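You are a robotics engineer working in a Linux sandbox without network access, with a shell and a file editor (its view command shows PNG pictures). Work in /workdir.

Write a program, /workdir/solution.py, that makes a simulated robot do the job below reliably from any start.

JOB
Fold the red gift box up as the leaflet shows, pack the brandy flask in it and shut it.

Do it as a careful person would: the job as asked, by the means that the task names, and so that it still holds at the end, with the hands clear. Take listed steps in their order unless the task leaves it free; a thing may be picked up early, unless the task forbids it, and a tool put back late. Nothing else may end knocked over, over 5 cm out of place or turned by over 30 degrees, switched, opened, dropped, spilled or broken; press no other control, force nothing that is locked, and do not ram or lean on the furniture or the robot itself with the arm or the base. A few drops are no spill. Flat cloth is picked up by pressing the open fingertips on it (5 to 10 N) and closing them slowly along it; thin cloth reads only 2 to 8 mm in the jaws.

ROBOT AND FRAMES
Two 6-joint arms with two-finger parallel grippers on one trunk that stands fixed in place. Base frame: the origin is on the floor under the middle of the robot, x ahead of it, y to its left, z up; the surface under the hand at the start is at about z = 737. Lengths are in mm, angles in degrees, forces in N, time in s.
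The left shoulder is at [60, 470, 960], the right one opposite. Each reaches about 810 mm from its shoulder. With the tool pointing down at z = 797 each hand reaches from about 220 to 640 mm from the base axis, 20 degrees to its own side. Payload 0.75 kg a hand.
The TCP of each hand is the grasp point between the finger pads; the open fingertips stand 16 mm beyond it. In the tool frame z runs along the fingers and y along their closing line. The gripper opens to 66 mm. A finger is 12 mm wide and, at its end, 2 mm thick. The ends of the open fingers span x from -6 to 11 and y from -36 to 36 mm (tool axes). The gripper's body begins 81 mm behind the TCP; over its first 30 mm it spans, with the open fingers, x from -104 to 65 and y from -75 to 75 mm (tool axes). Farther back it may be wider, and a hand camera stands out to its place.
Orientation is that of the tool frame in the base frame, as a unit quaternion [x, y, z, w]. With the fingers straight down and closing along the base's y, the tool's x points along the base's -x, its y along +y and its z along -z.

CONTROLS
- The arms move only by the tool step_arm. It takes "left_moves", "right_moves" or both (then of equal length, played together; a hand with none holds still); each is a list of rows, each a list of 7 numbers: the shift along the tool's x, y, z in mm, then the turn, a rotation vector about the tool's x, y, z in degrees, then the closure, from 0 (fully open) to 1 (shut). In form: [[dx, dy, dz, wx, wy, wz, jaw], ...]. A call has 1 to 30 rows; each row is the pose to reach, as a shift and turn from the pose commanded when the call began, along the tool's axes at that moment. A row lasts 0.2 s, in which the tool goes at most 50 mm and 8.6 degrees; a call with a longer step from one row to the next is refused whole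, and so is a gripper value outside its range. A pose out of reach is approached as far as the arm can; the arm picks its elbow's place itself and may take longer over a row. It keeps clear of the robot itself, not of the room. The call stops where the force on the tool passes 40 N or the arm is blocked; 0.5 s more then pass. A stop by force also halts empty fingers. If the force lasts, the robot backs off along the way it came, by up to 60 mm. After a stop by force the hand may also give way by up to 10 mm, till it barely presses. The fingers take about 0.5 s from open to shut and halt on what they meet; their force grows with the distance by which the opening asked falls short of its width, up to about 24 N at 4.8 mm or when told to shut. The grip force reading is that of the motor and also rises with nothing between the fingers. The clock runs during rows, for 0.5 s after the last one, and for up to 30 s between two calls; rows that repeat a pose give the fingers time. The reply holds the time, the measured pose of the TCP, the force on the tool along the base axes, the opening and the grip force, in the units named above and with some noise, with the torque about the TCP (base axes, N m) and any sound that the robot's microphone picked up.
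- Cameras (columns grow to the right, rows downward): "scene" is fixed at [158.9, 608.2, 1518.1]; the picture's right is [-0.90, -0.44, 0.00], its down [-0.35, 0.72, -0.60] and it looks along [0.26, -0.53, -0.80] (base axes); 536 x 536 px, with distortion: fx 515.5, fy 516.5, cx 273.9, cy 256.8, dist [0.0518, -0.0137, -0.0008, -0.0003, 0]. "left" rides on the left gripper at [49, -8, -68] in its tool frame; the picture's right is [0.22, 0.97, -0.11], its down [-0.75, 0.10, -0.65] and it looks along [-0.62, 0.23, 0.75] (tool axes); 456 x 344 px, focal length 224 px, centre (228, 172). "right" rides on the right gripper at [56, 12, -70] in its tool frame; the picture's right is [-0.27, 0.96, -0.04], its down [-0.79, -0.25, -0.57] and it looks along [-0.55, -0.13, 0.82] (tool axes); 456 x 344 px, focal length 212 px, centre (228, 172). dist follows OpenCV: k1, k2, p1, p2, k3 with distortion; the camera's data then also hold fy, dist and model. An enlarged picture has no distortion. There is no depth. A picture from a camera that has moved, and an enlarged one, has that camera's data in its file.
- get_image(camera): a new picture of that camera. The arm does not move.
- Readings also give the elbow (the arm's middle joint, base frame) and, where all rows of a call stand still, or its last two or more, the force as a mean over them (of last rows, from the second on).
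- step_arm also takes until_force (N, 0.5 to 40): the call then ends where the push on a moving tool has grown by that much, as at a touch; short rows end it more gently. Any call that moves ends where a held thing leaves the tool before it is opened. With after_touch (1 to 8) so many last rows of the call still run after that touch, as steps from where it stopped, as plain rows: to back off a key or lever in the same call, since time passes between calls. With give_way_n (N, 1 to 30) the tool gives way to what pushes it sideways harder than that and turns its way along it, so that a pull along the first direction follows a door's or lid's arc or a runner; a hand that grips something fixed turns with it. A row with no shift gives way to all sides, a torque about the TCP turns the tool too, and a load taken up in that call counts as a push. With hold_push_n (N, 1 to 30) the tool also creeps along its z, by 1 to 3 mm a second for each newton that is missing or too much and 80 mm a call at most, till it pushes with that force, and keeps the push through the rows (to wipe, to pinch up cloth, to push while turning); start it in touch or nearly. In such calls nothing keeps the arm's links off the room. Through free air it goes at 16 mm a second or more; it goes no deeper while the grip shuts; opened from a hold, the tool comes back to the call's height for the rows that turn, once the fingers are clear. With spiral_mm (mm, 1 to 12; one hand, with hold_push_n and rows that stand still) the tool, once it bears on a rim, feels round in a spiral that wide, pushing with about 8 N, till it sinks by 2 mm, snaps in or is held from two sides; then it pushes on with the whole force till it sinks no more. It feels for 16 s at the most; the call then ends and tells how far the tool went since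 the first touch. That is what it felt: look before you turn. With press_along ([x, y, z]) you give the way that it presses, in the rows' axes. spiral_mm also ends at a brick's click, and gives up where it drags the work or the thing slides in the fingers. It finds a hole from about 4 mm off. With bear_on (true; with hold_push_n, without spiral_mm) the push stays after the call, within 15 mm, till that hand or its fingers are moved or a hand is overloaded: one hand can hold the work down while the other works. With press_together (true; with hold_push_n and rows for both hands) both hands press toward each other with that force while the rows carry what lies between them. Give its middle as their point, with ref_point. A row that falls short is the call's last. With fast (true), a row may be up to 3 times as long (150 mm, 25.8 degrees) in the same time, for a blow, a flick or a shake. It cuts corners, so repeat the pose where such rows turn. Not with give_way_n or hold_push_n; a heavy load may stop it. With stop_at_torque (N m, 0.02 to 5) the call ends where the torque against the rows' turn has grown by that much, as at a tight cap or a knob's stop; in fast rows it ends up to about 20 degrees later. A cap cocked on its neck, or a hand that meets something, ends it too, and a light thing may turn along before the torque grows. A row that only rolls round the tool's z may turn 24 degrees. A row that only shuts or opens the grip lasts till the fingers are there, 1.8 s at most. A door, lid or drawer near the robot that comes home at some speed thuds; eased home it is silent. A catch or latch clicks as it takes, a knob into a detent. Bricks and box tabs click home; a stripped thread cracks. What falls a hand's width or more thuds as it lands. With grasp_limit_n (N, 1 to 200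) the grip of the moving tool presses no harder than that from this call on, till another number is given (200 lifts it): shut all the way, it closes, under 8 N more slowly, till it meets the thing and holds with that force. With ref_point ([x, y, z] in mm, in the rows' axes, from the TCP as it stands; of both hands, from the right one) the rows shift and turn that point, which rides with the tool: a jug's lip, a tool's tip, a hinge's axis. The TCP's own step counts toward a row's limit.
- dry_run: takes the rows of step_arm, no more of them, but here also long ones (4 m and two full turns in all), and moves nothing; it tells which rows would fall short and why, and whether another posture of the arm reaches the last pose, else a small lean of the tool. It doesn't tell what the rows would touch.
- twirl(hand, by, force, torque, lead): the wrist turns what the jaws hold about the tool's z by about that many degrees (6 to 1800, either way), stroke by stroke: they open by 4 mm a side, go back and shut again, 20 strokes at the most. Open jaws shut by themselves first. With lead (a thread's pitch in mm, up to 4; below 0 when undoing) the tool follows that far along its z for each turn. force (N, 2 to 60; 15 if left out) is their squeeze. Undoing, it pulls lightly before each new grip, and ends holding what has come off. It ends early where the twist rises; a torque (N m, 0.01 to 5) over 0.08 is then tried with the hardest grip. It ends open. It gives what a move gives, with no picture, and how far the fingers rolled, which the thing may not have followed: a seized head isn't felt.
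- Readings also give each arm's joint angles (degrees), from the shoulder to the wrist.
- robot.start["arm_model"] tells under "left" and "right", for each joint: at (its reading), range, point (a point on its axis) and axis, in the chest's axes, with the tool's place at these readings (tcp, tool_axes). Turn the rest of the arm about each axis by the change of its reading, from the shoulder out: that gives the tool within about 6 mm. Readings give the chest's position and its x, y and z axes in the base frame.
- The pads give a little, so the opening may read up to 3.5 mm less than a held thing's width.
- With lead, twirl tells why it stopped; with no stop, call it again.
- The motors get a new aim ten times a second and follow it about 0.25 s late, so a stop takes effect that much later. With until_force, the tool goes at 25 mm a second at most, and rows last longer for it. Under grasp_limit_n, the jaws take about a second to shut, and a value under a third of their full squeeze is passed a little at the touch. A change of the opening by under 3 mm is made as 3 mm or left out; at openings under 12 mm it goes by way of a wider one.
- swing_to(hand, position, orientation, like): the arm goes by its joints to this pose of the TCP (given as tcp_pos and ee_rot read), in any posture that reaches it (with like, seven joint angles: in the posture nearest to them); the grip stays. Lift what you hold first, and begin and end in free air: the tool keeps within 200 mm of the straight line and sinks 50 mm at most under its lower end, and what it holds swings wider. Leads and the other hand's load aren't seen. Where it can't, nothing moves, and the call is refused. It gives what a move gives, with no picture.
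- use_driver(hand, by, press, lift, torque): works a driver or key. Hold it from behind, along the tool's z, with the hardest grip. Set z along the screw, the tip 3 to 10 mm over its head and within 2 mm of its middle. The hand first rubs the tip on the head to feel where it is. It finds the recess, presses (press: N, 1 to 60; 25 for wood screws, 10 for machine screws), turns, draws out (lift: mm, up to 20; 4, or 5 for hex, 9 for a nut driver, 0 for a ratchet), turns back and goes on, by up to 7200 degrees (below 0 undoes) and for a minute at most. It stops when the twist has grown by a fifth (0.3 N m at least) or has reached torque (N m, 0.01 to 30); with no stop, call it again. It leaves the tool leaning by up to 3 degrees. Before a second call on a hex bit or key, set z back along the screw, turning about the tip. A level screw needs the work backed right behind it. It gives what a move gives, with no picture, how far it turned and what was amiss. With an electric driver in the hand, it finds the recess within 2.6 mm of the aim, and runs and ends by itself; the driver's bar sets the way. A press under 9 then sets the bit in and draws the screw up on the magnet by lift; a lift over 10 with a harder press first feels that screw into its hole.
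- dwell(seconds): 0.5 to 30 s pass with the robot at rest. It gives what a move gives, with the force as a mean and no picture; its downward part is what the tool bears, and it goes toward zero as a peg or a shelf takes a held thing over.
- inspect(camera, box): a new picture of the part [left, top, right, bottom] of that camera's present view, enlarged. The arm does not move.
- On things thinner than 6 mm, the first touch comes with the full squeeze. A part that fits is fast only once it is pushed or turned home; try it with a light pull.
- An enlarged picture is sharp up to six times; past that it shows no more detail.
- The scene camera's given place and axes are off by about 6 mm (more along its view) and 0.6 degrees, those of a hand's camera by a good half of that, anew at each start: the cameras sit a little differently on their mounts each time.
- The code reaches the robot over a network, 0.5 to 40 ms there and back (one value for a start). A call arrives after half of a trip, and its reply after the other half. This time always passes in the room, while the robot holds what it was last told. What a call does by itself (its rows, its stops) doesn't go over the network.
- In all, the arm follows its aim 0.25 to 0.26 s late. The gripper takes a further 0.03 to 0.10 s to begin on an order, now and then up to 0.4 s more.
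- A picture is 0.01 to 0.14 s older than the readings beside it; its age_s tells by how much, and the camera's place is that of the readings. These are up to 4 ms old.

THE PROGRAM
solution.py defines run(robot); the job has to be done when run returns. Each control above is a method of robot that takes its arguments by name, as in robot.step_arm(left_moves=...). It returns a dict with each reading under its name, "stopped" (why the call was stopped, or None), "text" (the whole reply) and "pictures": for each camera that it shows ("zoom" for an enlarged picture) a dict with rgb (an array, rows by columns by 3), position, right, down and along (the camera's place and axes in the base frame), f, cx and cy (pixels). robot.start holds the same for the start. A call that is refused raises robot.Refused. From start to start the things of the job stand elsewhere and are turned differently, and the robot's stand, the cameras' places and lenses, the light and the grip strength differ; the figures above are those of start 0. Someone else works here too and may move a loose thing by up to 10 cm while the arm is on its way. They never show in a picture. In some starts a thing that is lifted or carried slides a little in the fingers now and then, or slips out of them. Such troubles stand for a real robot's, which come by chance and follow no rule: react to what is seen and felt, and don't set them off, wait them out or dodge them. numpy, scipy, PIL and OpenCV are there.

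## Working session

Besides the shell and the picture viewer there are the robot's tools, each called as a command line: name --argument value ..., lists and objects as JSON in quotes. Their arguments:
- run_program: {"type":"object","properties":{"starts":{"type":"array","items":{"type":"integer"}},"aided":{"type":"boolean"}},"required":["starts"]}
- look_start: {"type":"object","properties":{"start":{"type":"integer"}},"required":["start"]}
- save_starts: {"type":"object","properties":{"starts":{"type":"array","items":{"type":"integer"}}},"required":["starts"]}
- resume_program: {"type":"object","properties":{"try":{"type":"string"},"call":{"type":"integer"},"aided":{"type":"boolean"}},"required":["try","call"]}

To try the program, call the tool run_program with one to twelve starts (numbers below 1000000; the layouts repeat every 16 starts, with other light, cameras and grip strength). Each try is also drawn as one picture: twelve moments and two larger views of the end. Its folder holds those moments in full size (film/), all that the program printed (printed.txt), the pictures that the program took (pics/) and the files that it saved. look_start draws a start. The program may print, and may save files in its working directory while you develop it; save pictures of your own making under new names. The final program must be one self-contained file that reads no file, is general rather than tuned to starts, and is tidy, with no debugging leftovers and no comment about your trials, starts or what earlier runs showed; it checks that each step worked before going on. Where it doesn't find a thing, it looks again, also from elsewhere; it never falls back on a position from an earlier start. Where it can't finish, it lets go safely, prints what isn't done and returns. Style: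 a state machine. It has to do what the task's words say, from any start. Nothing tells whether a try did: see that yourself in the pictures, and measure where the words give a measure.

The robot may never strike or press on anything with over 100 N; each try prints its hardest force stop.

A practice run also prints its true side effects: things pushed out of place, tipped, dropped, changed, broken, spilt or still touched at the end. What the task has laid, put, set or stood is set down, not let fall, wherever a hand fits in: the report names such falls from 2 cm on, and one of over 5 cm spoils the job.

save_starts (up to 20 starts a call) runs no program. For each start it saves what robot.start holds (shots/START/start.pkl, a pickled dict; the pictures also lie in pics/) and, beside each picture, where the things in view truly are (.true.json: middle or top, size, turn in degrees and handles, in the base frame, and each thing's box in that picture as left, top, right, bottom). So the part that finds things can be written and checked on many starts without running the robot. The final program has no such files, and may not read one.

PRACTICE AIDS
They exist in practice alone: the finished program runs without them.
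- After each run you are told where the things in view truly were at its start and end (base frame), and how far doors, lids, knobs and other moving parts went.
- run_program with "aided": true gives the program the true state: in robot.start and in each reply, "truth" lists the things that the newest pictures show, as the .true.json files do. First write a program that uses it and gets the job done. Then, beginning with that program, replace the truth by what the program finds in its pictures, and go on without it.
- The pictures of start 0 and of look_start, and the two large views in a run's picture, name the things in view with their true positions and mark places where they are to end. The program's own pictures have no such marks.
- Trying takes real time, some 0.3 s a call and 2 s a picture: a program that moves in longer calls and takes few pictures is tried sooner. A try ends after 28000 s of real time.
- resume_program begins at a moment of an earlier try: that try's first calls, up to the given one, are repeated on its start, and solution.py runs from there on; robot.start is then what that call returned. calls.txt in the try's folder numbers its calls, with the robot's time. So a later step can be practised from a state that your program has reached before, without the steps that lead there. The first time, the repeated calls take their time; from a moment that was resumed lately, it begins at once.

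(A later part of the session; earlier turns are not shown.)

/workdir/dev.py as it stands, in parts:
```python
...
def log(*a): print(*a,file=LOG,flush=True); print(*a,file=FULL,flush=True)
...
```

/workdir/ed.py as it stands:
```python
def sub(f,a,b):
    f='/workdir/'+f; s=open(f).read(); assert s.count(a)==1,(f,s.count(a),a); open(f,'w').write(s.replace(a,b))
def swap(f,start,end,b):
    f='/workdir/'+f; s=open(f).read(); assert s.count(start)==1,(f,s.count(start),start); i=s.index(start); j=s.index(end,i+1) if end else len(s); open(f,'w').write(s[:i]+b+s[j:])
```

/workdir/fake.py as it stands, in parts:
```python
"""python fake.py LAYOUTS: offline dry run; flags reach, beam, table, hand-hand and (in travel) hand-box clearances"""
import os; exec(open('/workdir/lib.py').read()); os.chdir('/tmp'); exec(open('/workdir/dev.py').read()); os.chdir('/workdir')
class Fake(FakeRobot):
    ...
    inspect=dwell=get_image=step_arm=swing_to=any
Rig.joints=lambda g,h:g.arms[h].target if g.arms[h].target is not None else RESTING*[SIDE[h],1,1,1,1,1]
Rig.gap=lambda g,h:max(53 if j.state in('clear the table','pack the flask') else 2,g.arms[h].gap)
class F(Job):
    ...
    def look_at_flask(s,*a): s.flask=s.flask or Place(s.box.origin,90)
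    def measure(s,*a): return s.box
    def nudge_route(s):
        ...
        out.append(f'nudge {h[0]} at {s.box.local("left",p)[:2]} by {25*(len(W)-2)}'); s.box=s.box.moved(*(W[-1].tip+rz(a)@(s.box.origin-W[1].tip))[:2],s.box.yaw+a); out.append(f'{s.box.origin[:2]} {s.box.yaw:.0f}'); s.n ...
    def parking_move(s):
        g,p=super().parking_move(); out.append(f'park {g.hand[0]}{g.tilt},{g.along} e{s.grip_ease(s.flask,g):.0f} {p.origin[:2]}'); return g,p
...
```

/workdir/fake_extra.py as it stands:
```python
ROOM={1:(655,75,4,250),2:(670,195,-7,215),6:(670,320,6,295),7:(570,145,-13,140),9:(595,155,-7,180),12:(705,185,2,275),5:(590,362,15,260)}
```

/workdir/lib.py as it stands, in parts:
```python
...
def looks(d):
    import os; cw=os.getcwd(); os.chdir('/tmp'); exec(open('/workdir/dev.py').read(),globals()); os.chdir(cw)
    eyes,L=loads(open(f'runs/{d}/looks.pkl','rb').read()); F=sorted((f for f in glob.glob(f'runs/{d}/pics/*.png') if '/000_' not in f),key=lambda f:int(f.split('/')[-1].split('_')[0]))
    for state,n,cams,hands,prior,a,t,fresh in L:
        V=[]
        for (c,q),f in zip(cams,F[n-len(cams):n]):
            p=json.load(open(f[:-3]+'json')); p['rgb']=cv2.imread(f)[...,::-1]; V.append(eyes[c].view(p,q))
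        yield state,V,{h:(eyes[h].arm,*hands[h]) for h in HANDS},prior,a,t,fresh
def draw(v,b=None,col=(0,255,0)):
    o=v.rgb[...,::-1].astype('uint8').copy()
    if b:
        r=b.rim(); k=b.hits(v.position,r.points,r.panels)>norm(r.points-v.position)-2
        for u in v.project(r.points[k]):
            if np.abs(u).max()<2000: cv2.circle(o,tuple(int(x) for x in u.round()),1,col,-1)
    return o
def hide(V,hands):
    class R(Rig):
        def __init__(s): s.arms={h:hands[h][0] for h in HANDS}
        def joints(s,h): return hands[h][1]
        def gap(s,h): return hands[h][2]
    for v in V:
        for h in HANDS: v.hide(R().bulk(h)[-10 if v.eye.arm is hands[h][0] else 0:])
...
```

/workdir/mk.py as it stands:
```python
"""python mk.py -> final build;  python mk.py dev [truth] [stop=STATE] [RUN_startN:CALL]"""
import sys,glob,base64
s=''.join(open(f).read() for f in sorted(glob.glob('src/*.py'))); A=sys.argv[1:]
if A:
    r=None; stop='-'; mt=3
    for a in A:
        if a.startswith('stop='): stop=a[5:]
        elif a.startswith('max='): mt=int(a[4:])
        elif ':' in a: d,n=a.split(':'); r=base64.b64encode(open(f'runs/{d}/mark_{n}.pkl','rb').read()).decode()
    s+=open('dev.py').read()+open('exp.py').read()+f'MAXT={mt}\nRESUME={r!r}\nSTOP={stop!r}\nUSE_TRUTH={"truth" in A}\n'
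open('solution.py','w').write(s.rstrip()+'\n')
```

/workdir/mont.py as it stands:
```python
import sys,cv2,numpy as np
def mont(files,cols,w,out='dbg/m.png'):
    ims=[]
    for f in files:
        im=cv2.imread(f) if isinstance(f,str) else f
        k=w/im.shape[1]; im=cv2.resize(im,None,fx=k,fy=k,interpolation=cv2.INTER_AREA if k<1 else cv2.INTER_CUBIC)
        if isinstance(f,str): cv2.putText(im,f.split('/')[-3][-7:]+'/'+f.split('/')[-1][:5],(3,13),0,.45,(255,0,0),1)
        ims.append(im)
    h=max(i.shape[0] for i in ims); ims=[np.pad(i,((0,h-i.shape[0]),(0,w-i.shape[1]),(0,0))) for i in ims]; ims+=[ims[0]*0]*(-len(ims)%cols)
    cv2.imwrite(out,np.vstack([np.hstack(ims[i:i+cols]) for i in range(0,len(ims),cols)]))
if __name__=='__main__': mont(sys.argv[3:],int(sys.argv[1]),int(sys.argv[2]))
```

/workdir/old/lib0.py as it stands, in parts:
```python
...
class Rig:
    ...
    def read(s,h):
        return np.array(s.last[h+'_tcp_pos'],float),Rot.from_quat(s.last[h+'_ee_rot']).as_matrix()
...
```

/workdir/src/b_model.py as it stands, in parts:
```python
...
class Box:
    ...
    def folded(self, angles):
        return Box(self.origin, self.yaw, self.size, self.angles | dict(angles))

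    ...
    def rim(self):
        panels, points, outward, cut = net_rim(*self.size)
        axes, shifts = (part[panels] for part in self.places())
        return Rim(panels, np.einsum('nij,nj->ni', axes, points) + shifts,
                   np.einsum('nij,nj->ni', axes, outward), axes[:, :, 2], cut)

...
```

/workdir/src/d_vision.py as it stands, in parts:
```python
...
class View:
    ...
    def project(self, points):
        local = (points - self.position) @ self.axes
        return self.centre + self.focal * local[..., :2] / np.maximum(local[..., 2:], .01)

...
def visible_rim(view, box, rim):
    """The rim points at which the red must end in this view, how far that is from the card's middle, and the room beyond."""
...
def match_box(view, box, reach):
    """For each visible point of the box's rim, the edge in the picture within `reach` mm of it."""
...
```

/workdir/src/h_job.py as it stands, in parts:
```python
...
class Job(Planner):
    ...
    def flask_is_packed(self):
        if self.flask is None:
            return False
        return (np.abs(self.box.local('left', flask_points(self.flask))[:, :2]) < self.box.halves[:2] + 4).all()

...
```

```bash
cd /workdir && sed -i 's/RESTING\*\[SIDE\[h\],1,1,1,1,1\]/RESTING[h]/' fake.py && python - <<'EOF'
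from ed import *
sub('fake.py',"def measure(s,*a): return s.box","def measure(s,v,ex): return s.box.folded(ex)")
sub('fake.py',"os.chdir('/tmp'); exec(open('/workdir/dev.py').read()); os.chdir('/workdir')","np.set_printoptions(precision=0)")
EOF
cat > fk.sh <<'EOF'
(python fake.py 0 1 2 3 4 5 6 7 > /tmp/f1.txt 2>&1) & python fake.py 8 9 10 11 12 13 14 15 > /tmp/f2.txt 2>&1; wait; cat /tmp/f1.txt /tmp/f2.txt | cut -d'|' -f1 | tail -n 16; sed -n 2p /tmp/f1.txt | cut -d'|' -f2
EOF
bash fk.sh
```

```text
0 pack the flask [335.   0.] park r20,-15 e20 [ 520. -340.] 
1 pack the flask [335.   0.] park r0,-15 e30 [ 520. -340.] 
2 pack the flask [335.   0.] park r20,-15 e27 [ 520. -340.] nudge l at [190. 122.] by 100 [313. 189.] 2 
3 pack the flask [285.   0.] park r40,-15 e11 [ 480. -340.] nudge l at [142. 113.] by 125 [278. 163.] -13 
4 pack the flask [305.   0.] park r0,-15 e33 [ 500. -340.] 
5 pack the flask [350.   0.] park l54,-40 e-8 [ 460. -190.] park r0,-15 e13 [ 540. -340.] nudge l at [170. 115.] by 150 [322.  41.] 10 
6 pack the flask [375.  15.] park r40,-15 e18 [ 560. -340.] nudge l at [169. 119.] by 150 [386.  88.] -3 
7 pack the flask [285.  30.] park r54,-15 e7 [ 460. -340.] 
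8 pack the flask [285.   0.] park r0,-15 e19 [ 460. -340.] 
9 pack the flask [285.  30.] park r0,-15 e16 [ 460. -340.] nudge l at [-21. 197.] by 150 [294.  40.] -34 
10 pack the flask [335.   0.] park r0,-15 e24 [ 520. -340.] nudge l at [135. 109.] by 150 [342.  54.] 8 
11 pack the flask [335.   0.] park r0,-15 e27 [ 520. -340.] 
12 pack the flask [365.   0.] park r0,-15 e22 [ 560. -340.] nudge l at [182. 122.] by 150 [363.  78.] -0 
13 pack the flask [335.   0.] park r0,-15 e0 [ 520. -340.] 
14 pack the flask [335.   0.] park r20,-15 e15 [ 520. -340.] 
15 pack the flask [335.   0.] park r40,-15 e12 [ 520. -340.] 
 7s
```

```bash
cd /workdir && sed -i 's/    def parking_move(s):/    def packing_grip(s,f):\n        g=super().packing_grip(f)\n        if s.state=="pack the flask" and f is s.flask: out.append(f"pe{s.grip_ease(f,g):.0f}")\n        return g\n    def parking_move(s):/' fake.py && python fake.py 1 | cut -c1-900; grep -n "def pick_flask" -A 28 src/h_job.py | sed -n 8,26p
```

```text
1 pack the flask [335.   0.] park r0,-15 e30 [ 520. -340.] pe31 pe7 pe7 pe7 pe7 pe7 pe7 pe7 pe7 pe7 pe7 pe7 pe7 pe7 pe7 pe7 pe7 pe7 | 8s
46-            self.rig.settle(hand)
47-            self.look_at_flask(hand)
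48-            if self.flask is None or self.grip_ease(self.flask, grip) < min(self.grip_ease(aimed, grip) - 4, 0):
49-                break
50-            if norm(self.flask.origin - aimed.origin) < 8 and abs(wrap(self.flask.yaw - aimed.yaw)) < 8:
51-                way = flask_way(self.flask, grip, OPEN)
52-                self.rig.go(hand, [raised(way, 20), way], 6)
53-                self.rig.grip(hand, 50, 40, 0, 0)
54-                if 47 < self.rig.gap(hand) < 58 and self.rig.now(hand).tip[2] < way.tip[2] + 6:
55-                    self.rig.arms[hand].loaded, self.flask = True, None
56-                    self.put_down = partial(self.set_flask_down, hand, way)
57-                    self.carry_flask(hand, [raised(self.rig.aim(hand), 18)])
58-                    return True
59-                self.rig.grip(hand, OPEN, OPEN, OPEN)
60-        self.rig.go(hand, [raised(backed(self.rig.aim(hand), 50), 60)], 15)
61-        self.rest(hand)
62-        return False
63-
64-    def carry_flask(self, hand, ways):
```

```bash
cd /workdir && sed -i 's/self.box.halves\[:2\] + 4/self.box.halves[1::-1] + 4/' src/h_job.py && python fake.py 1 2 4 7 12 | sed 's/park.*pe/pe/' && python mk.py dev max=3
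```

```text
1  [335.   0.] pe31 | tip_lid.lreach=2 shut_lid.lbeam=5 5s
2  [335.   0.] pe31 | twist_wing.rreach=-4 tip_lid.lreach=-12 back_up.rreach=5 8s
4  [305.   0.] pe22 | twist_wing.rreach=4 tip_lid.lreach=-10 back_up.rreach=5 shut_lid.lbeam=6 7s
7  [285.  30.] pe28 | tip_lid.lreach=4 back_up.rleaf=5 6s
12  [365.   0.] pe20 | twist_wing.rreach=-1 tip_lid.lreach=-9 7s
```

run_program --starts '[1,2,4,9]' --aided true

```text
start 1: the program ran to its end; ended at 787 s after 311 calls; force stops 0; side effects: none; picture: runs/071_start1/film.png
truly, at the start (base frame, mm): red gift box middle [386.0, -28.0, 744.0], turned -104.0 degrees; brandy flask middle [417.0, -240.0, 755.0], turned -163.0 degrees; red gift box inside top [390.0, -29.0, 745.0], turned -104.0 degrees; red gift box left front ear middle [345.0, 97.0, 744.0], turned to -0.0 degrees (shut 90.0, open 0.0); red gift box left outer wall middle [414.0, 85.0, 744.0], turned to -0.0 degrees (shut 90.0, open 0.0); red gift box left wall top middle [420.0, 110.0, 744.0], turned to 0.0 degrees (shut 90.0, open 0.0); red gift box left inner wall middle [426.0, 134.0, 744.0], turned to 0.0 degrees (shut 90.0, open 0.0); red gift box front wall middle [317.0, -11.0, 744.0], turned to 0.0 degrees (shut 90.0, open 0.0); red gift box left back ear middle [481.0, 63.0, 744.0], turned to 0.0 degrees (shut 90.0, open 0.0); red gift box back wall middle [456.0, -46.0, 744.0], turned to -0.0 degrees (shut 90.0, open 0.0); red gift box left lid wing middle [548.0, 33.0, 744.0], turned to 0.0 degrees (shut 90.0, open 0.0); red gift box right inner wall middle [346.0, -191.0, 744.0], turned to 0.0 degrees (shut 90.0, open 0.0); red gift box right front ear middle [291.0, -120.0, 744.0], turned to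 -0.0 degrees (shut 90.0, open 0.0); red gift box right back ear middle [427.0, -154.0, 744.0], turned to 0.0 degrees (shut 90.0, open 0.0); red gift box right wall top middle [352.0, -167.0, 744.0], turned to 0.0 degrees (shut 90.0, open 0.0); red gift box right outer wall middle [358.0, -142.0, 744.0], turned to -0.0 degrees (shut 90.0, open 0.0)
truly, at the end (base frame, mm): red gift box middle [401.0, 19.0, 744.0], turned -97.0 degrees; brandy flask middle [407.0, -432.0, 755.0], turned -22.0 degrees; red gift box inside top [404.0, 18.0, 745.0], turned -97.0 degrees; red gift box right inner wall middle [381.0, -147.0, 748.0], turned to 8.1 degrees (shut 90.0, open 0.0); red gift box right lid wing middle [480.0, -90.0, 827.0], turned to 1.2 degrees (shut 90.0, open 0.0); red gift box right wall top middle [384.0, -123.0, 744.0], turned to 1.0 degrees (shut 90.0, open 0.0); red gift box right back ear middle [446.0, -100.0, 762.0], turned to -1.2 degrees (shut 90.0, open 0.0); red gift box right front ear middle [345.0, -65.0, 774.0], turned to 92.3 degrees (shut 90.0, open 0.0); red gift box right outer wall middle [387.0, -97.0, 744.0], turned to 0.2 degrees (shut 90.0, open 0.0)
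truly, parts that move: red gift box left front ear turns from 90 (shut) to 0 (open) degrees: -0 at the start, -0 to 156.9 on the way, 92.1 at the end; red gift box left outer wall turns from 90 (shut) to 0 (open) degrees: -0 at the start, -3.9 to 16 on the way, 2.1 at the end; red gift box left wall top turns from 90 (shut) to 0 (open) degrees: 0 at the start, -2.9 to 14.9 on the way, 1 at the end; red gift box left inner wall turns from 90 (shut) to 0 (open) degrees: 0 at the start, 0 to 22.4 on the way, 6.9 at the end; red gift box front wall turns from 90 (shut) to 0 (open) degrees: 0 at the start, 0 to 90 on the way, 52.3 at the end; red gift box left back ear turns from 90 (shut) to 0 (open) degrees: 0 at the start, -8 to 132.9 on the way, 77.4 at the end; red gift box back wall turns from 90 (shut) to 0 (open) degrees: -0 at the start, -0.2 to 137.5 on the way, 62.7 at the end; red gift box left lid wing turns from 90 (shut) to 0 (open) degrees: 0 at the start, 0 to 0 on the way, 0 at the end
fold the right ears: the right back ear crease stands at -1 degrees
fold the right ears: the right back ear crease stands at -1 degrees
fold the right ears: the right back ear crease stands at -2 degrees

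start 2: the program ran to its end; ended at 656 s after 294 calls; force stops 0; side effects: none; picture: runs/071_start2/film.png
truly, at the start (base frame, mm): red gift box middle [344.0, 239.0, 746.0], turned -71.0 degrees; brandy flask middle [519.0, -239.0, 757.0], turned -21.0 degrees; red gift box inside top [348.0, 240.0, 748.0], turned -71.0 degrees; red gift box front wall middle [266.0, 213.0, 746.0], turned to 0.0 degrees (shut 90.0, open 0.0); red gift box back wall middle [423.0, 265.0, 746.0], turned to -0.0 degrees (shut 90.0, open 0.0); red gift box left outer wall middle [307.0, 349.0, 746.0], turned to -0.0 degrees (shut 90.0, open 0.0); red gift box right front ear middle [302.0, 110.0, 746.0], turned to -0.0 degrees (shut 90.0, open 0.0); red gift box left front ear middle [233.0, 317.0, 746.0], turned to -0.0 degrees (shut 90.0, open 0.0); red gift box right outer wall middle [381.0, 129.0, 746.0], turned to -0.0 degrees (shut 90.0, open 0.0); red gift box left back ear middle [386.0, 368.0, 746.0], turned to 0.0 degrees (shut 90.0, open 0.0); red gift box right inner wall middle [400.0, 72.0, 746.0], turned to -0.0 degrees (shut 90.0, open 0.0); red gift box left wall top middle [298.0, 378.0, 746.0], turned to -0.0 degrees (shut 90.0, open 0.0); red gift box right back ear middle [456.0, 161.0, 746.0], turned to 0.0 degrees (shut 90.0, open 0.0); red gift box right wall top middle [391.0, 100.0, 746.0], turned to -0.0 degrees (shut 90.0, open 0.0); red gift box left inner wall middle [288.0, 406.0, 746.0], turned to -0.0 degrees (shut 90.0, open 0.0); red gift box lid middle [499.0, 291.0, 746.0], turned to -0.0 degrees (shut 90.0, open 0.0)
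truly, at the end (base frame, mm): red gift box middle [414.0, 14.0, 746.0], turned -85.0 degrees; brandy flask middle [514.0, -318.0, 757.0], turned 79.0 degrees; red gift box inside top [418.0, 15.0, 748.0], turned -85.0 degrees; red gift box right inner wall middle [429.0, -161.0, 751.0], turned to 7.5 degrees (shut 90.0, open 0.0); red gift box right front ear middle [353.0, -101.0, 767.0], turned to 1.1 degrees (shut 90.0, open 0.0); red gift box right wall top middle [427.0, -131.0, 747.0], turned to 1.7 degrees (shut 90.0, open 0.0); red gift box right outer wall middle [424.0, -101.0, 746.0], turned to 0.0 degrees (shut 90.0, open 0.0); red gift box right lid wing middle [538.0, -72.0, 837.0], turned to 1.3 degrees (shut 90.0, open 0.0)
truly, parts that move: red gift box front wall turns from 90 (shut) to 0 (open) degrees: 0 at the start, 0 to 90.7 on the way, 52.5 at the end; red gift box back wall turns from 90 (shut) to 0 (open) degrees: -0 at the start, -0.1 to 136.9 on the way, 52.3 at the end; red gift box left outer wall turns from 90 (shut) to 0 (open) degrees: -0 at the start, -6.8 to 10.5 on the way, 0.2 at the end; red gift box right front ear turns from 90 (shut) to 0 (open) degrees: -0 at the start, -0 to 4.3 on the way, 1.1 at the end; red gift box left front ear turns from 90 (shut) to 0 (open) degrees: -0 at the start, -0 to 155.3 on the way, 91.1 at the end; red gift box right outer wall turns from 90 (shut) to 0 (open) degrees: -0 at the start, -6.7 to 13.7 on the way, 0 at the end; red gift box left back ear turns from 90 (shut) to 0 (open) degrees: 0 at the start, -5.1 to 0 on the way, -1.4 at the end; red gift box right inner wall turns from 90 (shut) to 0 (open) degrees: -0 at the start, -0 to 23.2 on the way, 7.5 at the end
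fold the left ears: the box was not recognised
fold the left ears: the left back ear crease stands at -1 degrees
fold the left ears: the left back ear crease stands at -1 degrees

start 4: the program ran to its end; ended at 995 s after 400 calls; force stops 1, the hardest at 40 N; side effects: none; picture: runs/071_start4/film.png
truly, at the start (base frame, mm): red gift box middle [289.0, 98.0, 745.0], turned -99.0 degrees; brandy flask middle [391.0, -246.0, 756.0], turned 98.0 degrees; red gift box inside top [294.0, 97.0, 746.0], turned -99.0 degrees; red gift box left back ear middle [384.0, 203.0, 745.0], turned to 0.0 degrees (shut 90.0, open 0.0); red gift box left outer wall middle [307.0, 218.0, 745.0], turned to -0.0 degrees (shut 90.0, open 0.0); red gift box left wall top middle [311.0, 245.0, 745.0], turned to 0.0 degrees (shut 90.0, open 0.0); red gift box left inner wall middle [315.0, 271.0, 745.0], turned to 0.0 degrees (shut 90.0, open 0.0); red gift box left lid wing middle [462.0, 176.0, 745.0], turned to 0.0 degrees (shut 90.0, open 0.0); red gift box back wall middle [368.0, 86.0, 745.0], turned to -0.0 degrees (shut 90.0, open 0.0); red gift box right inner wall middle [264.0, -75.0, 745.0], turned to 0.0 degrees (shut 90.0, open 0.0); red gift box left front ear middle [230.0, 226.0, 745.0], turned to -0.0 degrees (shut 90.0, open 0.0); red gift box right wall top middle [267.0, -49.0, 745.0], turned to 0.0 degrees (shut 90.0, open 0.0); red gift box right back ear middle [349.0, -30.0, 745.0], turned to 0.0 degrees (shut 90.0, open 0.0); red gift box lid middle [445.0, 75.0, 745.0], turned to -0.0 degrees (shut 90.0, open 0.0); red gift box right outer wall middle [271.0, -22.0, 745.0], turned to -0.0 degrees (shut 90.0, open 0.0); red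 gift box front wall middle [211.0, 110.0, 745.0], turned to 0.0 degrees (shut 90.0, open 0.0)
truly, at the end (base frame, mm): red gift box middle [392.0, 3.0, 745.0], turned -90.0 degrees; brandy flask middle [419.0, -402.0, 756.0], turned 40.0 degrees; red gift box inside top [396.0, 3.0, 746.0], turned -90.0 degrees; red gift box right lid wing middle [443.0, -100.0, 847.0], turned to 1.2 degrees (shut 90.0, open 0.0); red gift box right wall top middle [391.0, -91.0, 792.0], turned to 85.9 degrees (shut 90.0, open 0.0); red gift box right outer wall middle [391.0, -95.0, 769.0], turned to 89.4 degrees (shut 90.0, open 0.0); red gift box right front ear middle [360.0, -91.0, 767.0], turned to 89.5 degrees (shut 90.0, open 0.0); red gift box right inner wall middle [391.0, -88.0, 770.0], turned to 93.2 degrees (shut 90.0, open 0.0); red gift box right back ear middle [424.0, -91.0, 767.0], turned to 89.5 degrees (shut 90.0, open 0.0); red gift box tuck flap middle [439.0, 2.0, 920.0], turned to -1.1 degrees (shut 90.0, open 0.0)
truly, parts that move: red gift box left back ear turns from 90 (shut) to 0 (open) degrees: 0 at the start, -3.6 to 151.4 on the way, 91 at the end; red gift box left outer wall turns from 90 (shut) to 0 (open) degrees: -0 at the start, -9 to 90.5 on the way, 89.4 at the end; red gift box left wall top turns from 90 (shut) to 0 (open) degrees: 0 at the start, -3.8 to 132.2 on the way, 87.6 at the end; red gift box left inner wall turns from 90 (shut) to 0 (open) degrees: 0 at the start, 0 to 96.1 on the way, 91.5 at the end; red gift box left lid wing turns from 90 (shut) to 0 (open) degrees: 0 at the start, 0 to 0 on the way, 0 at the end; red gift box back wall turns from 90 (shut) to 0 (open) degrees: -0 at the start, -0.2 to 137 on the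 way, 89.4 at the end; red gift box right inner wall turns from 90 (shut) to 0 (open) degrees: 0 at the start, -0.8 to 122 on the way, 93.2 at the end; red gift box left front ear turns from 90 (shut) to 0 (open) degrees: -0 at the start, -0 to 155.5 on the way, 89.5 at the end
fold the left side: a move ended early: out of reach
fold the left side: a move ended early: out of reach
fold the left side: a move ended early: stopped in row 9 (left hand): the force on the tool passed its limit at 40 N (the readings are from after the stop); the commanded pose is now the measured one

start 9: the program ran to its end; ended at 1246 s after 512 calls; force stops 0; side effects: none; picture: runs/071_start9/film.png
truly, at the start (base frame, mm): red gift box middle [356.0, 178.0, 739.0], turned -134.0 degrees; brandy flask middle [286.0, -142.0, 750.0], turned -27.0 degrees; red gift box inside top [359.0, 175.0, 741.0], turned -134.0 degrees; red gift box left inner wall middle [475.0, 302.0, 739.0], turned to 0.0 degrees (shut 90.0, open 0.0); red gift box left wall top middle [455.0, 281.0, 739.0], turned to -0.0 degrees (shut 90.0, open 0.0); red gift box right back ear middle [337.0, 44.0, 739.0], turned to 0.0 degrees (shut 90.0, open 0.0); red gift box left front ear middle [374.0, 312.0, 739.0], turned to -0.0 degrees (shut 90.0, open 0.0); red gift box right inner wall middle [236.0, 54.0, 739.0], turned to 0.0 degrees (shut 90.0, open 0.0); red gift box left outer wall middle [435.0, 261.0, 739.0], turned to -0.0 degrees (shut 90.0, open 0.0); red gift box right wall top middle [256.0, 74.0, 739.0], turned to -0.0 degrees (shut 90.0, open 0.0); red gift box right outer wall middle [276.0, 95.0, 739.0], turned to -0.0 degrees (shut 90.0, open 0.0); red gift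 box right lid wing middle [405.0, -4.0, 739.0], turned to 0.0 degrees (shut 90.0, open 0.0); red gift box left back ear middle [489.0, 202.0, 739.0], turned to 0.0 degrees (shut 90.0, open 0.0); red gift box front wall middle [297.0, 234.0, 739.0], turned to 0.0 degrees (shut 90.0, open 0.0); red gift box right front ear middle [222.0, 154.0, 739.0], turned to -0.0 degrees (shut 90.0, open 0.0); red gift box back wall middle [414.0, 121.0, 739.0], turned to -0.0 degrees (shut 90.0, open 0.0)
truly, at the end (base frame, mm): red gift box middle [430.0, 11.0, 739.0], turned -88.0 degrees; brandy flask middle [431.0, 9.0, 753.0], turned -88.0 degrees; red gift box inside top [435.0, 11.0, 741.0], turned -88.0 degrees; red gift box right lid wing middle [504.0, -75.0, 846.0], turned to 57.8 degrees (shut 90.0, open 0.0); red gift box right wall top middle [433.0, -75.0, 791.0], turned to 83.2 degrees (shut 90.0, open 0.0); red gift box right front ear middle [401.0, -76.0, 763.0], turned to 89.5 degrees (shut 90.0, open 0.0); red gift box right outer wall middle [433.0, -78.0, 765.0], turned to 89.5 degrees (shut 90.0, open 0.0)
truly, parts that move: red gift box left inner wall turns from 90 (shut) to 0 (open) degrees: 0 at the start, -1 to 103.8 on the way, 90.1 at the end; red gift box left wall top turns from 90 (shut) to 0 (open) degrees: -0 at the start, -1 to 129.8 on the way, 89.1 at the end; red gift box right back ear turns from 90 (shut) to 0 (open) degrees: 0 at the start, -3.8 to 153.6 on the way, 89.5 at the end; red gift box left front ear turns from 90 (shut) to 0 (open) degrees: -0 at the start, -0 to 154.6 on the way, 89.5 at the end; red gift box right inner wall turns from 90 (shut) to 0 (open) degrees: 0 at the start, -0.3 to 123 on the way, 96 at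 the end; red gift box left outer wall turns from 90 (shut) to 0 (open) degrees: -0 at the start, -3.8 to 90.1 on the way, 89.4 at the end; red gift box right wall top turns from 90 (shut) to 0 (open) degrees: -0 at the start, -1.8 to 132 on the way, 83.2 at the end; red gift box right outer wall turns from 90 (shut) to 0 (open) degrees: -0 at the start, -2.8 to 90.6 on the way, 89.5 at the end
fold the left ears: the left front ear crease stands at -5 degrees
fold the right ears: the right front ear crease stands at -6 degrees
guide the wings in: the left hand cannot reach [515. 169. 864.]
```

```bash
cd /workdir; cat > lg.sh <<'EOF'
n=$(ls -d runs/* | tail -1 | cut -c6-8); for d in runs/${1:-$n}_start${2:-*}; do echo "== $d"; grep -v "left the tool" $d/log.txt | sed 's/stops so far: [0-9]*, the hardest at//; s/(the readings are.*//; s/the force on the tool passed its limit//' | cut -c1-170 | awk '/^#/{printf "%s %s; ", $1, $NF; next} {print}'; echo; done
EOF
bash lg.sh
```

```text
== runs/071_start1
#0 things; box [382. -27. 740.] -14 [189.  98.  45.] flask (array([ 415., -240.]), -160) leaf [650. 125.] 5 edge 250
#79 table; #96 table; #97 blank; #124 walls; #160 ears; #193 ears;   TROUBLE 229 ['<lambda>', 'fold_ears', 'require'] the right back ear crease stands at -1 degrees
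#241 ears;   TROUBLE 264 ['<lambda>', 'fold_ears', 'require'] the right back ear crease stands at -1 degrees
   look16 err [322  13] [-0.  1.  0.] lbe:64/77
#276 ears;    look17 err [351  21] [-1.  1.  0.] lbe:63/77
   look18 err [266   8] [ 1.  1. -0.] lbe:64/77
   look19 err [257   7] [ 1.  1. -0.] lbe:64/77
  TROUBLE 299 ['<lambda>', 'fold_ears', 'require'] the right back ear crease stands at -2 degrees
   look20 err [322  16] [-0.  1.  0.] lbe:65/77
#311 ears; 
== runs/071_start2
#0 things; box [349. 243. 744.] 18 [178. 111.  55.] flask (array([ 525., -235.]), -20) leaf [670. 195.] -7 edge 215
#63 table; #80 table; #81 blank;    look0 NO FIT
#97 blank; #124 walls; #160 ears;    look7 err [206  34] [3. 0. 1.] front:100/87
   look8 err [185  22] [3. 0. 1.] front:99/87 lfe:96/91
   look9 NO FIT
   look10 NO FIT
   look11 NO FIT
  TROUBLE 206 ['<lambda>', 'fold_ears', 'look'] the box was not recognised
   look12 NO FIT
   look13 err [224   4] [2. 2. 0.] lfe:86/91
#224 ears;    look14 err [216   3] [2. 2. 0.] lfe:86/91
   look15 err [209  22] [ 2.  1. -0.] front:109/91 lfe:86/91
   look16 err [213  20] [3. 2. 0.] front:109/90 lfe:86/91
  TROUBLE 247 ['<lambda>', 'fold_ears', 'require'] the left back ear crease stands at -1 degrees
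   look17 err [204   7] [ 2.  2. -0.] lfe:87/91
#259 ears;    look18 err [210   7] [2. 2. 0.] lfe:87/91
   look19 err [215  22] [2. 1. 1.] front:109/90 lfe:87/91
   look20 err [215  22] [3. 2. 0.] front:108/90
  TROUBLE 282 ['<lambda>', 'fold_ears', 'require'] the left back ear crease stands at -1 degrees
#294 ears; 
== runs/071_start4
#0 things; box [289.  98. 743.] -8 [195. 111.  48.] flask (array([ 390., -248.]), 100) leaf [600. 130.] -7 edge 180
#83 table; #100 table; #101 blank; #128 walls; #164 ears;    look5 err [253  36] [-1. -1. -0.] front:101/88 lo:5/1
   look6 err [219  24] [-1. -1. -0.] front:101/88 lfe:83/92
   look7 err [226  24] [-1. -1. -0.] front:101/88 lfe:83/92
#197 ears;    look8 err [306  17] [-1. -2. -0.] lfe:83/92
   look9 err [275  42] [-2. -1. -0.] lfe:83/91 front:108/89
   look10 err [274  38] [-2. -1. -0.] lfe:83/91 front:108/89
   look11 err [291  31] [-1. -0. -0.] lfe:83/91 front:108/90
#237 side;   TEXT 255 ['heard: click']
   look12 err [212  32] [-1.  0. -0.] lfe:83/91 front:108/90
#270 side;    look13 err [289  71] [-2.  0. -1.] front:106/89 lfe:83/91
   look14 err [204  25] [-3. -0. -1.] front:108/90 lfe:84/91
  TEXT 303 ["left hand out of reach, approached as far as the arm can: row 1 (row 1: the arm can't take that pose from this posture; short by 0.0 mm and 6.0 degrees)"]
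  TROUBLE 303 ['<lambda>', 'fold_side', 'latch_side', 'grip'] a move ended early: out of reach
   look15 err [296  70] [-2.  1. -1.] ro:81/89 front:107/90 li:23/49
#320 side;    look16 err [300  67] [-2.  1. -1.] ro:82/89 front:108/90 li:24/49
   look17 err [188  30] [-2.  2. -0.] front:108/90 li:24/49 lo:54/50
  TEXT 350 ["left hand out of reach, approached as far as the arm can: row 1 (row 1: the arm can't take that pose from this posture; short by 0.0 mm and 4.0 degrees)"]
  TROUBLE 350 ['<lambda>', 'fold_side', 'latch_side', 'grip'] a move ended early: out of reach
   look18 err [311  81] [-1.  1. -0.] ro:81/89 front:112/91
#367 side;    look19 err [315  79] [-1.  1. -0.] ro:82/89 front:111/91
   look20 err [193  42] [-1. -2. -0.] front:122/91 ro:85/89 lfe:96/90 li:102/92
  TEXT 384 [' 40 N', 'stopped in row 9 (left hand):  at 40 N 
  TROUBLE 384 ['<lambda>', 'fold_side', 'straddle_side', 'go'] a move ended early: stopped in row 9 (left hand):  at 40 N (the readings
  TEXT 386 [' 40 N']
  TEXT 387 [' 40 N']
  TEXT 388 [' 40 N']
  TEXT 389 [' 40 N']
  TEXT 390 [' 40 N']
  TEXT 391 [' 40 N']
  TEXT 392 [' 40 N']
  TEXT 393 [' 40 N']
  TEXT 394 [' 40 N']
  TEXT 395 [' 40 N']
  TEXT 396 [' 40 N']
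   look21 err [325  74] [-2.  0. -1.] front:110/91
  TEXT 399 [' 40 N']
#400 side; 
== runs/071_start9
#0 things; box [355. 177. 737.] -44 [178. 110.  51.] flask (array([ 285., -142.]), -30) leaf [595. 155.] -7 edge 175
#74 table; #90 table; #91 blank;    look0 NO FIT
   look1 err [255  92] [-0.  1. -0.] rfe:-6/0
#108 blank;    look2 NO FIT
   look3 NO FIT
   look4 err [221  78] [ 1.  1. -0.] rfe:-9/0
   look5 err [322  69] [-0.  1. -0.] rfe:-8/1
#147 walls;    look6 err [254  64] [-1.  1. -0.] rfe:-8/1
   look7 err [293  39] [ 0.  1. -0.] rfe:-6/1
#183 ears;    look8 err [307  35] [-0.  1. -0.] rfe:-3/1
   look9 err [294  52] [-0.  2. -0.] front:120/88
   look10 err [301  55] [0. 1. 0.] front:120/88 rfe:-4/1 lfe:-5/91
  TROUBLE 206 ['<lambda>', 'fold_ears', 'require'] the left front ear crease stands at -5 degrees
   look11 err [253  29] [-0.  1. -0.] lfe:40/91
#218 ears;    look12 err [263  26] [-0.  1. -0.] lfe:40/91
   look13 err [295  24] [0. 1. 0.] lfe:40/91
#251 ears;    look17 err [281  52] [ 1.  2. -0.] front:118/90
   look18 err [283  59] [1. 1. 0.] front:118/90 rfe:-6/93
  TROUBLE 278 ['<lambda>', 'fold_ears', 'require'] the right front ear crease stands at -6 degrees
#290 ears; #314 side;   TEXT 336 ['heard: click']
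#351 side;   TEXT 386 ['heard: click']
#402 tuck; #421 wing; #435 wing;    look31 err [274  28] [1. 2. 0.] front:118/91
   look32 err [273  35] [1. 3. 0.] front:118/91
#466 flask;    look33 err [355  68] [ 0.  2. -1.] front:117/91
#497 flask; #498 in;    look34 err [348  44] [ 1.  3. -1.] front:117/90
  TROUBLE 503 ['tuck_wings', 'guide_wings', 'travel', 'solve'] the left hand cannot reach [515. 169. 864.]
   look35 err [410  61] [ 1.  2. -1.] tuck:91/72
#512 in; 
```

```bash
cd /workdir; sed -i "s/grep -v \"left the tool\"/grep -v \"left the tool\\\\|N'\\\\]\$\"/" lg.sh; for s in 1 2 4 9; do echo == $s; grep -c "scoop+1[5-9]" runs/071_start$s/full.txt; grep " back=" runs/071_start$s/full.txt | sed 's/ \[.*//' | awk '{printf "%s %s", $1,$2; for(i=3;i<=NF;i++) if($i~/^(back|lbe|rbe|lid)/) printf " %s",$i; printf "; "}'; echo; done; sed -n '/^#160/,/^#193/p' runs/071_start1/full.txt | cut -c1-110 | grep -v "ready\|look"
```

```text
== 1
2
149 roll_blank+8 back=41; 150 roll_blank+8 back=136; 152 lay_blank+5 back=73 lbe=-2 rbe=-1; 185 wipe_ear+10 back=53 lbe=-8; 188 wipe_ear+13 back=62 lbe=78; 205 pinch+1 back=65; 222 wipe_ear+10 back=46 rbe=-6; 223 wipe_ear+11 back=61 rbe=-1; 234 let_go+13 back=64; 257 wipe_ear+10 back=43 rbe=-5; 258 wipe_ear+11 back=60 rbe=-1; 269 let_go+13 back=63; 292 wipe_ear+10 back=43 rbe=-5; 293 wipe_ear+11 back=60 rbe=-1; 304 let_go+13 back=63; 
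== 2
2
149 roll_blank+8 back=48; 150 roll_blank+8 back=136 rbe=-1; 152 lay_blank+5 back=69; 185 wipe_ear+10 back=37; 186 wipe_ear+11 back=53; 211 let_go+13 back=57; 240 wipe_ear+10 back=28; 241 wipe_ear+11 back=49; 252 let_go+13 back=52; 275 wipe_ear+10 back=44; 276 wipe_ear+11 back=49; 287 let_go+13 back=52; 
== 4
2
153 roll_blank+8 back=46; 154 roll_blank+8 back=137; 156 lay_blank+5 back=71; 190 wipe_ear+11 back=75 lbe=151; 229 wipe_ear+10 back=72 rbe=11; 230 wipe_ear+11 back=75 rbe=150; 251 latch_side+8 back=78; 253 latch_side+11 back=82; 255 latch_side+10 back=87; 
== 9
2
172 roll_blank+8 back=46; 173 roll_blank+8 back=137; 175 lay_blank+5 back=70; 243 wipe_ear+10 back=52; 244 wipe_ear+11 back=73 lbe=143; 306 wipe_ear+10 back=68 rbe=6; 307 wipe_ear+11 back=73 rbe=152; 329 latch_side+10 back=77; 330 latch_side+11 back=80; 335 latch_side+10 back=83; 336 latch_side+11 back=87; 461 twist_wing+17 back=90; 
#160 fold the left ears
167 take_front_wall+5 [ 0 -0 0] t0 r -66,41,18 g66 F8
168 pinch+1 front=80 [ 0 -0 -2] t0 r -54,37,26 g2 F7
169 take_front_wall+7 [ 0 4 -1] t0 r -52,35,26 g2 F16
170 hold+13 front=90 [ 1 4 -1] t0 r -49,35,26 g2 F17
176 wipe_ear+10 [ 0 -0 -0] t0 l -68,121,16 g0 F8 r -49,39,26 g2 F18
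177 wipe_ear+11 lfe=156 [ 0 -0 -0] t0 l -29,66,17 g0 F5 r -49,39,26 g2 F18
178 wipe_ear+12 [ 0 -0 -0] t0 l -30,65,17 g0 F4 r -49,39,26 g2 F18
179 wipe_ear+13 lfe=92 [ 0 -0 -0] t0 l -24,180,86 g0 F8 r -49,39,26 g2 F18
185 wipe_ear+10 back=53 lbe=-8 [ 1 -1 -1] t0 l 83,134,20 g0 F14 r -48,39,26 g2 F18
186 wipe_ear+11 lbe=133 [ 1 -1 -1] t0 l 29,63,15 g0 F10 r -49,39,26 g2 F17
187 wipe_ear+12 [ 1 -1 -1] t0 l 30,63,15 g0 F9 r -49,39,26 g2 F17
188 wipe_ear+13 back=62 lbe=78 [ 1 -1 -1] t0 l 24,180,86 g0 F10 r -49,39,26 g2 F18
#193 fold the right ears
```

```bash
cd /workdir && cat > t14.py <<'EOF'
from lib import *
ims=[]
for a in sys.argv[1:]:
    d,i,c=a.split(':'); state,V,hands,prior,(ex,loose),t,fresh=list(looks(d))[int(i)]; hide(V,hands); v=V[int(c)]
    o=np.uint8(np.dstack([v.signs*120+125]*3)); m=match_box(v,t,4); r=t.rim(); n,l,_=visible_rim(v,t,r)
    for k,u in zip(n,v.project(r.points[n]+l)): cv2.circle(o,tuple(int(x) for x in u.round()),1,(0,200,0) if k in m.numbers else (0,0,255),-1)
    ims+=[draw(v)[:440],o[:440]]
mont(ims,4,440)
EOF
python t14.py 071_start9:3:0 071_start9:9:0 071_start2:9:0 071_start4:9:0
```

```text
(no output)
```

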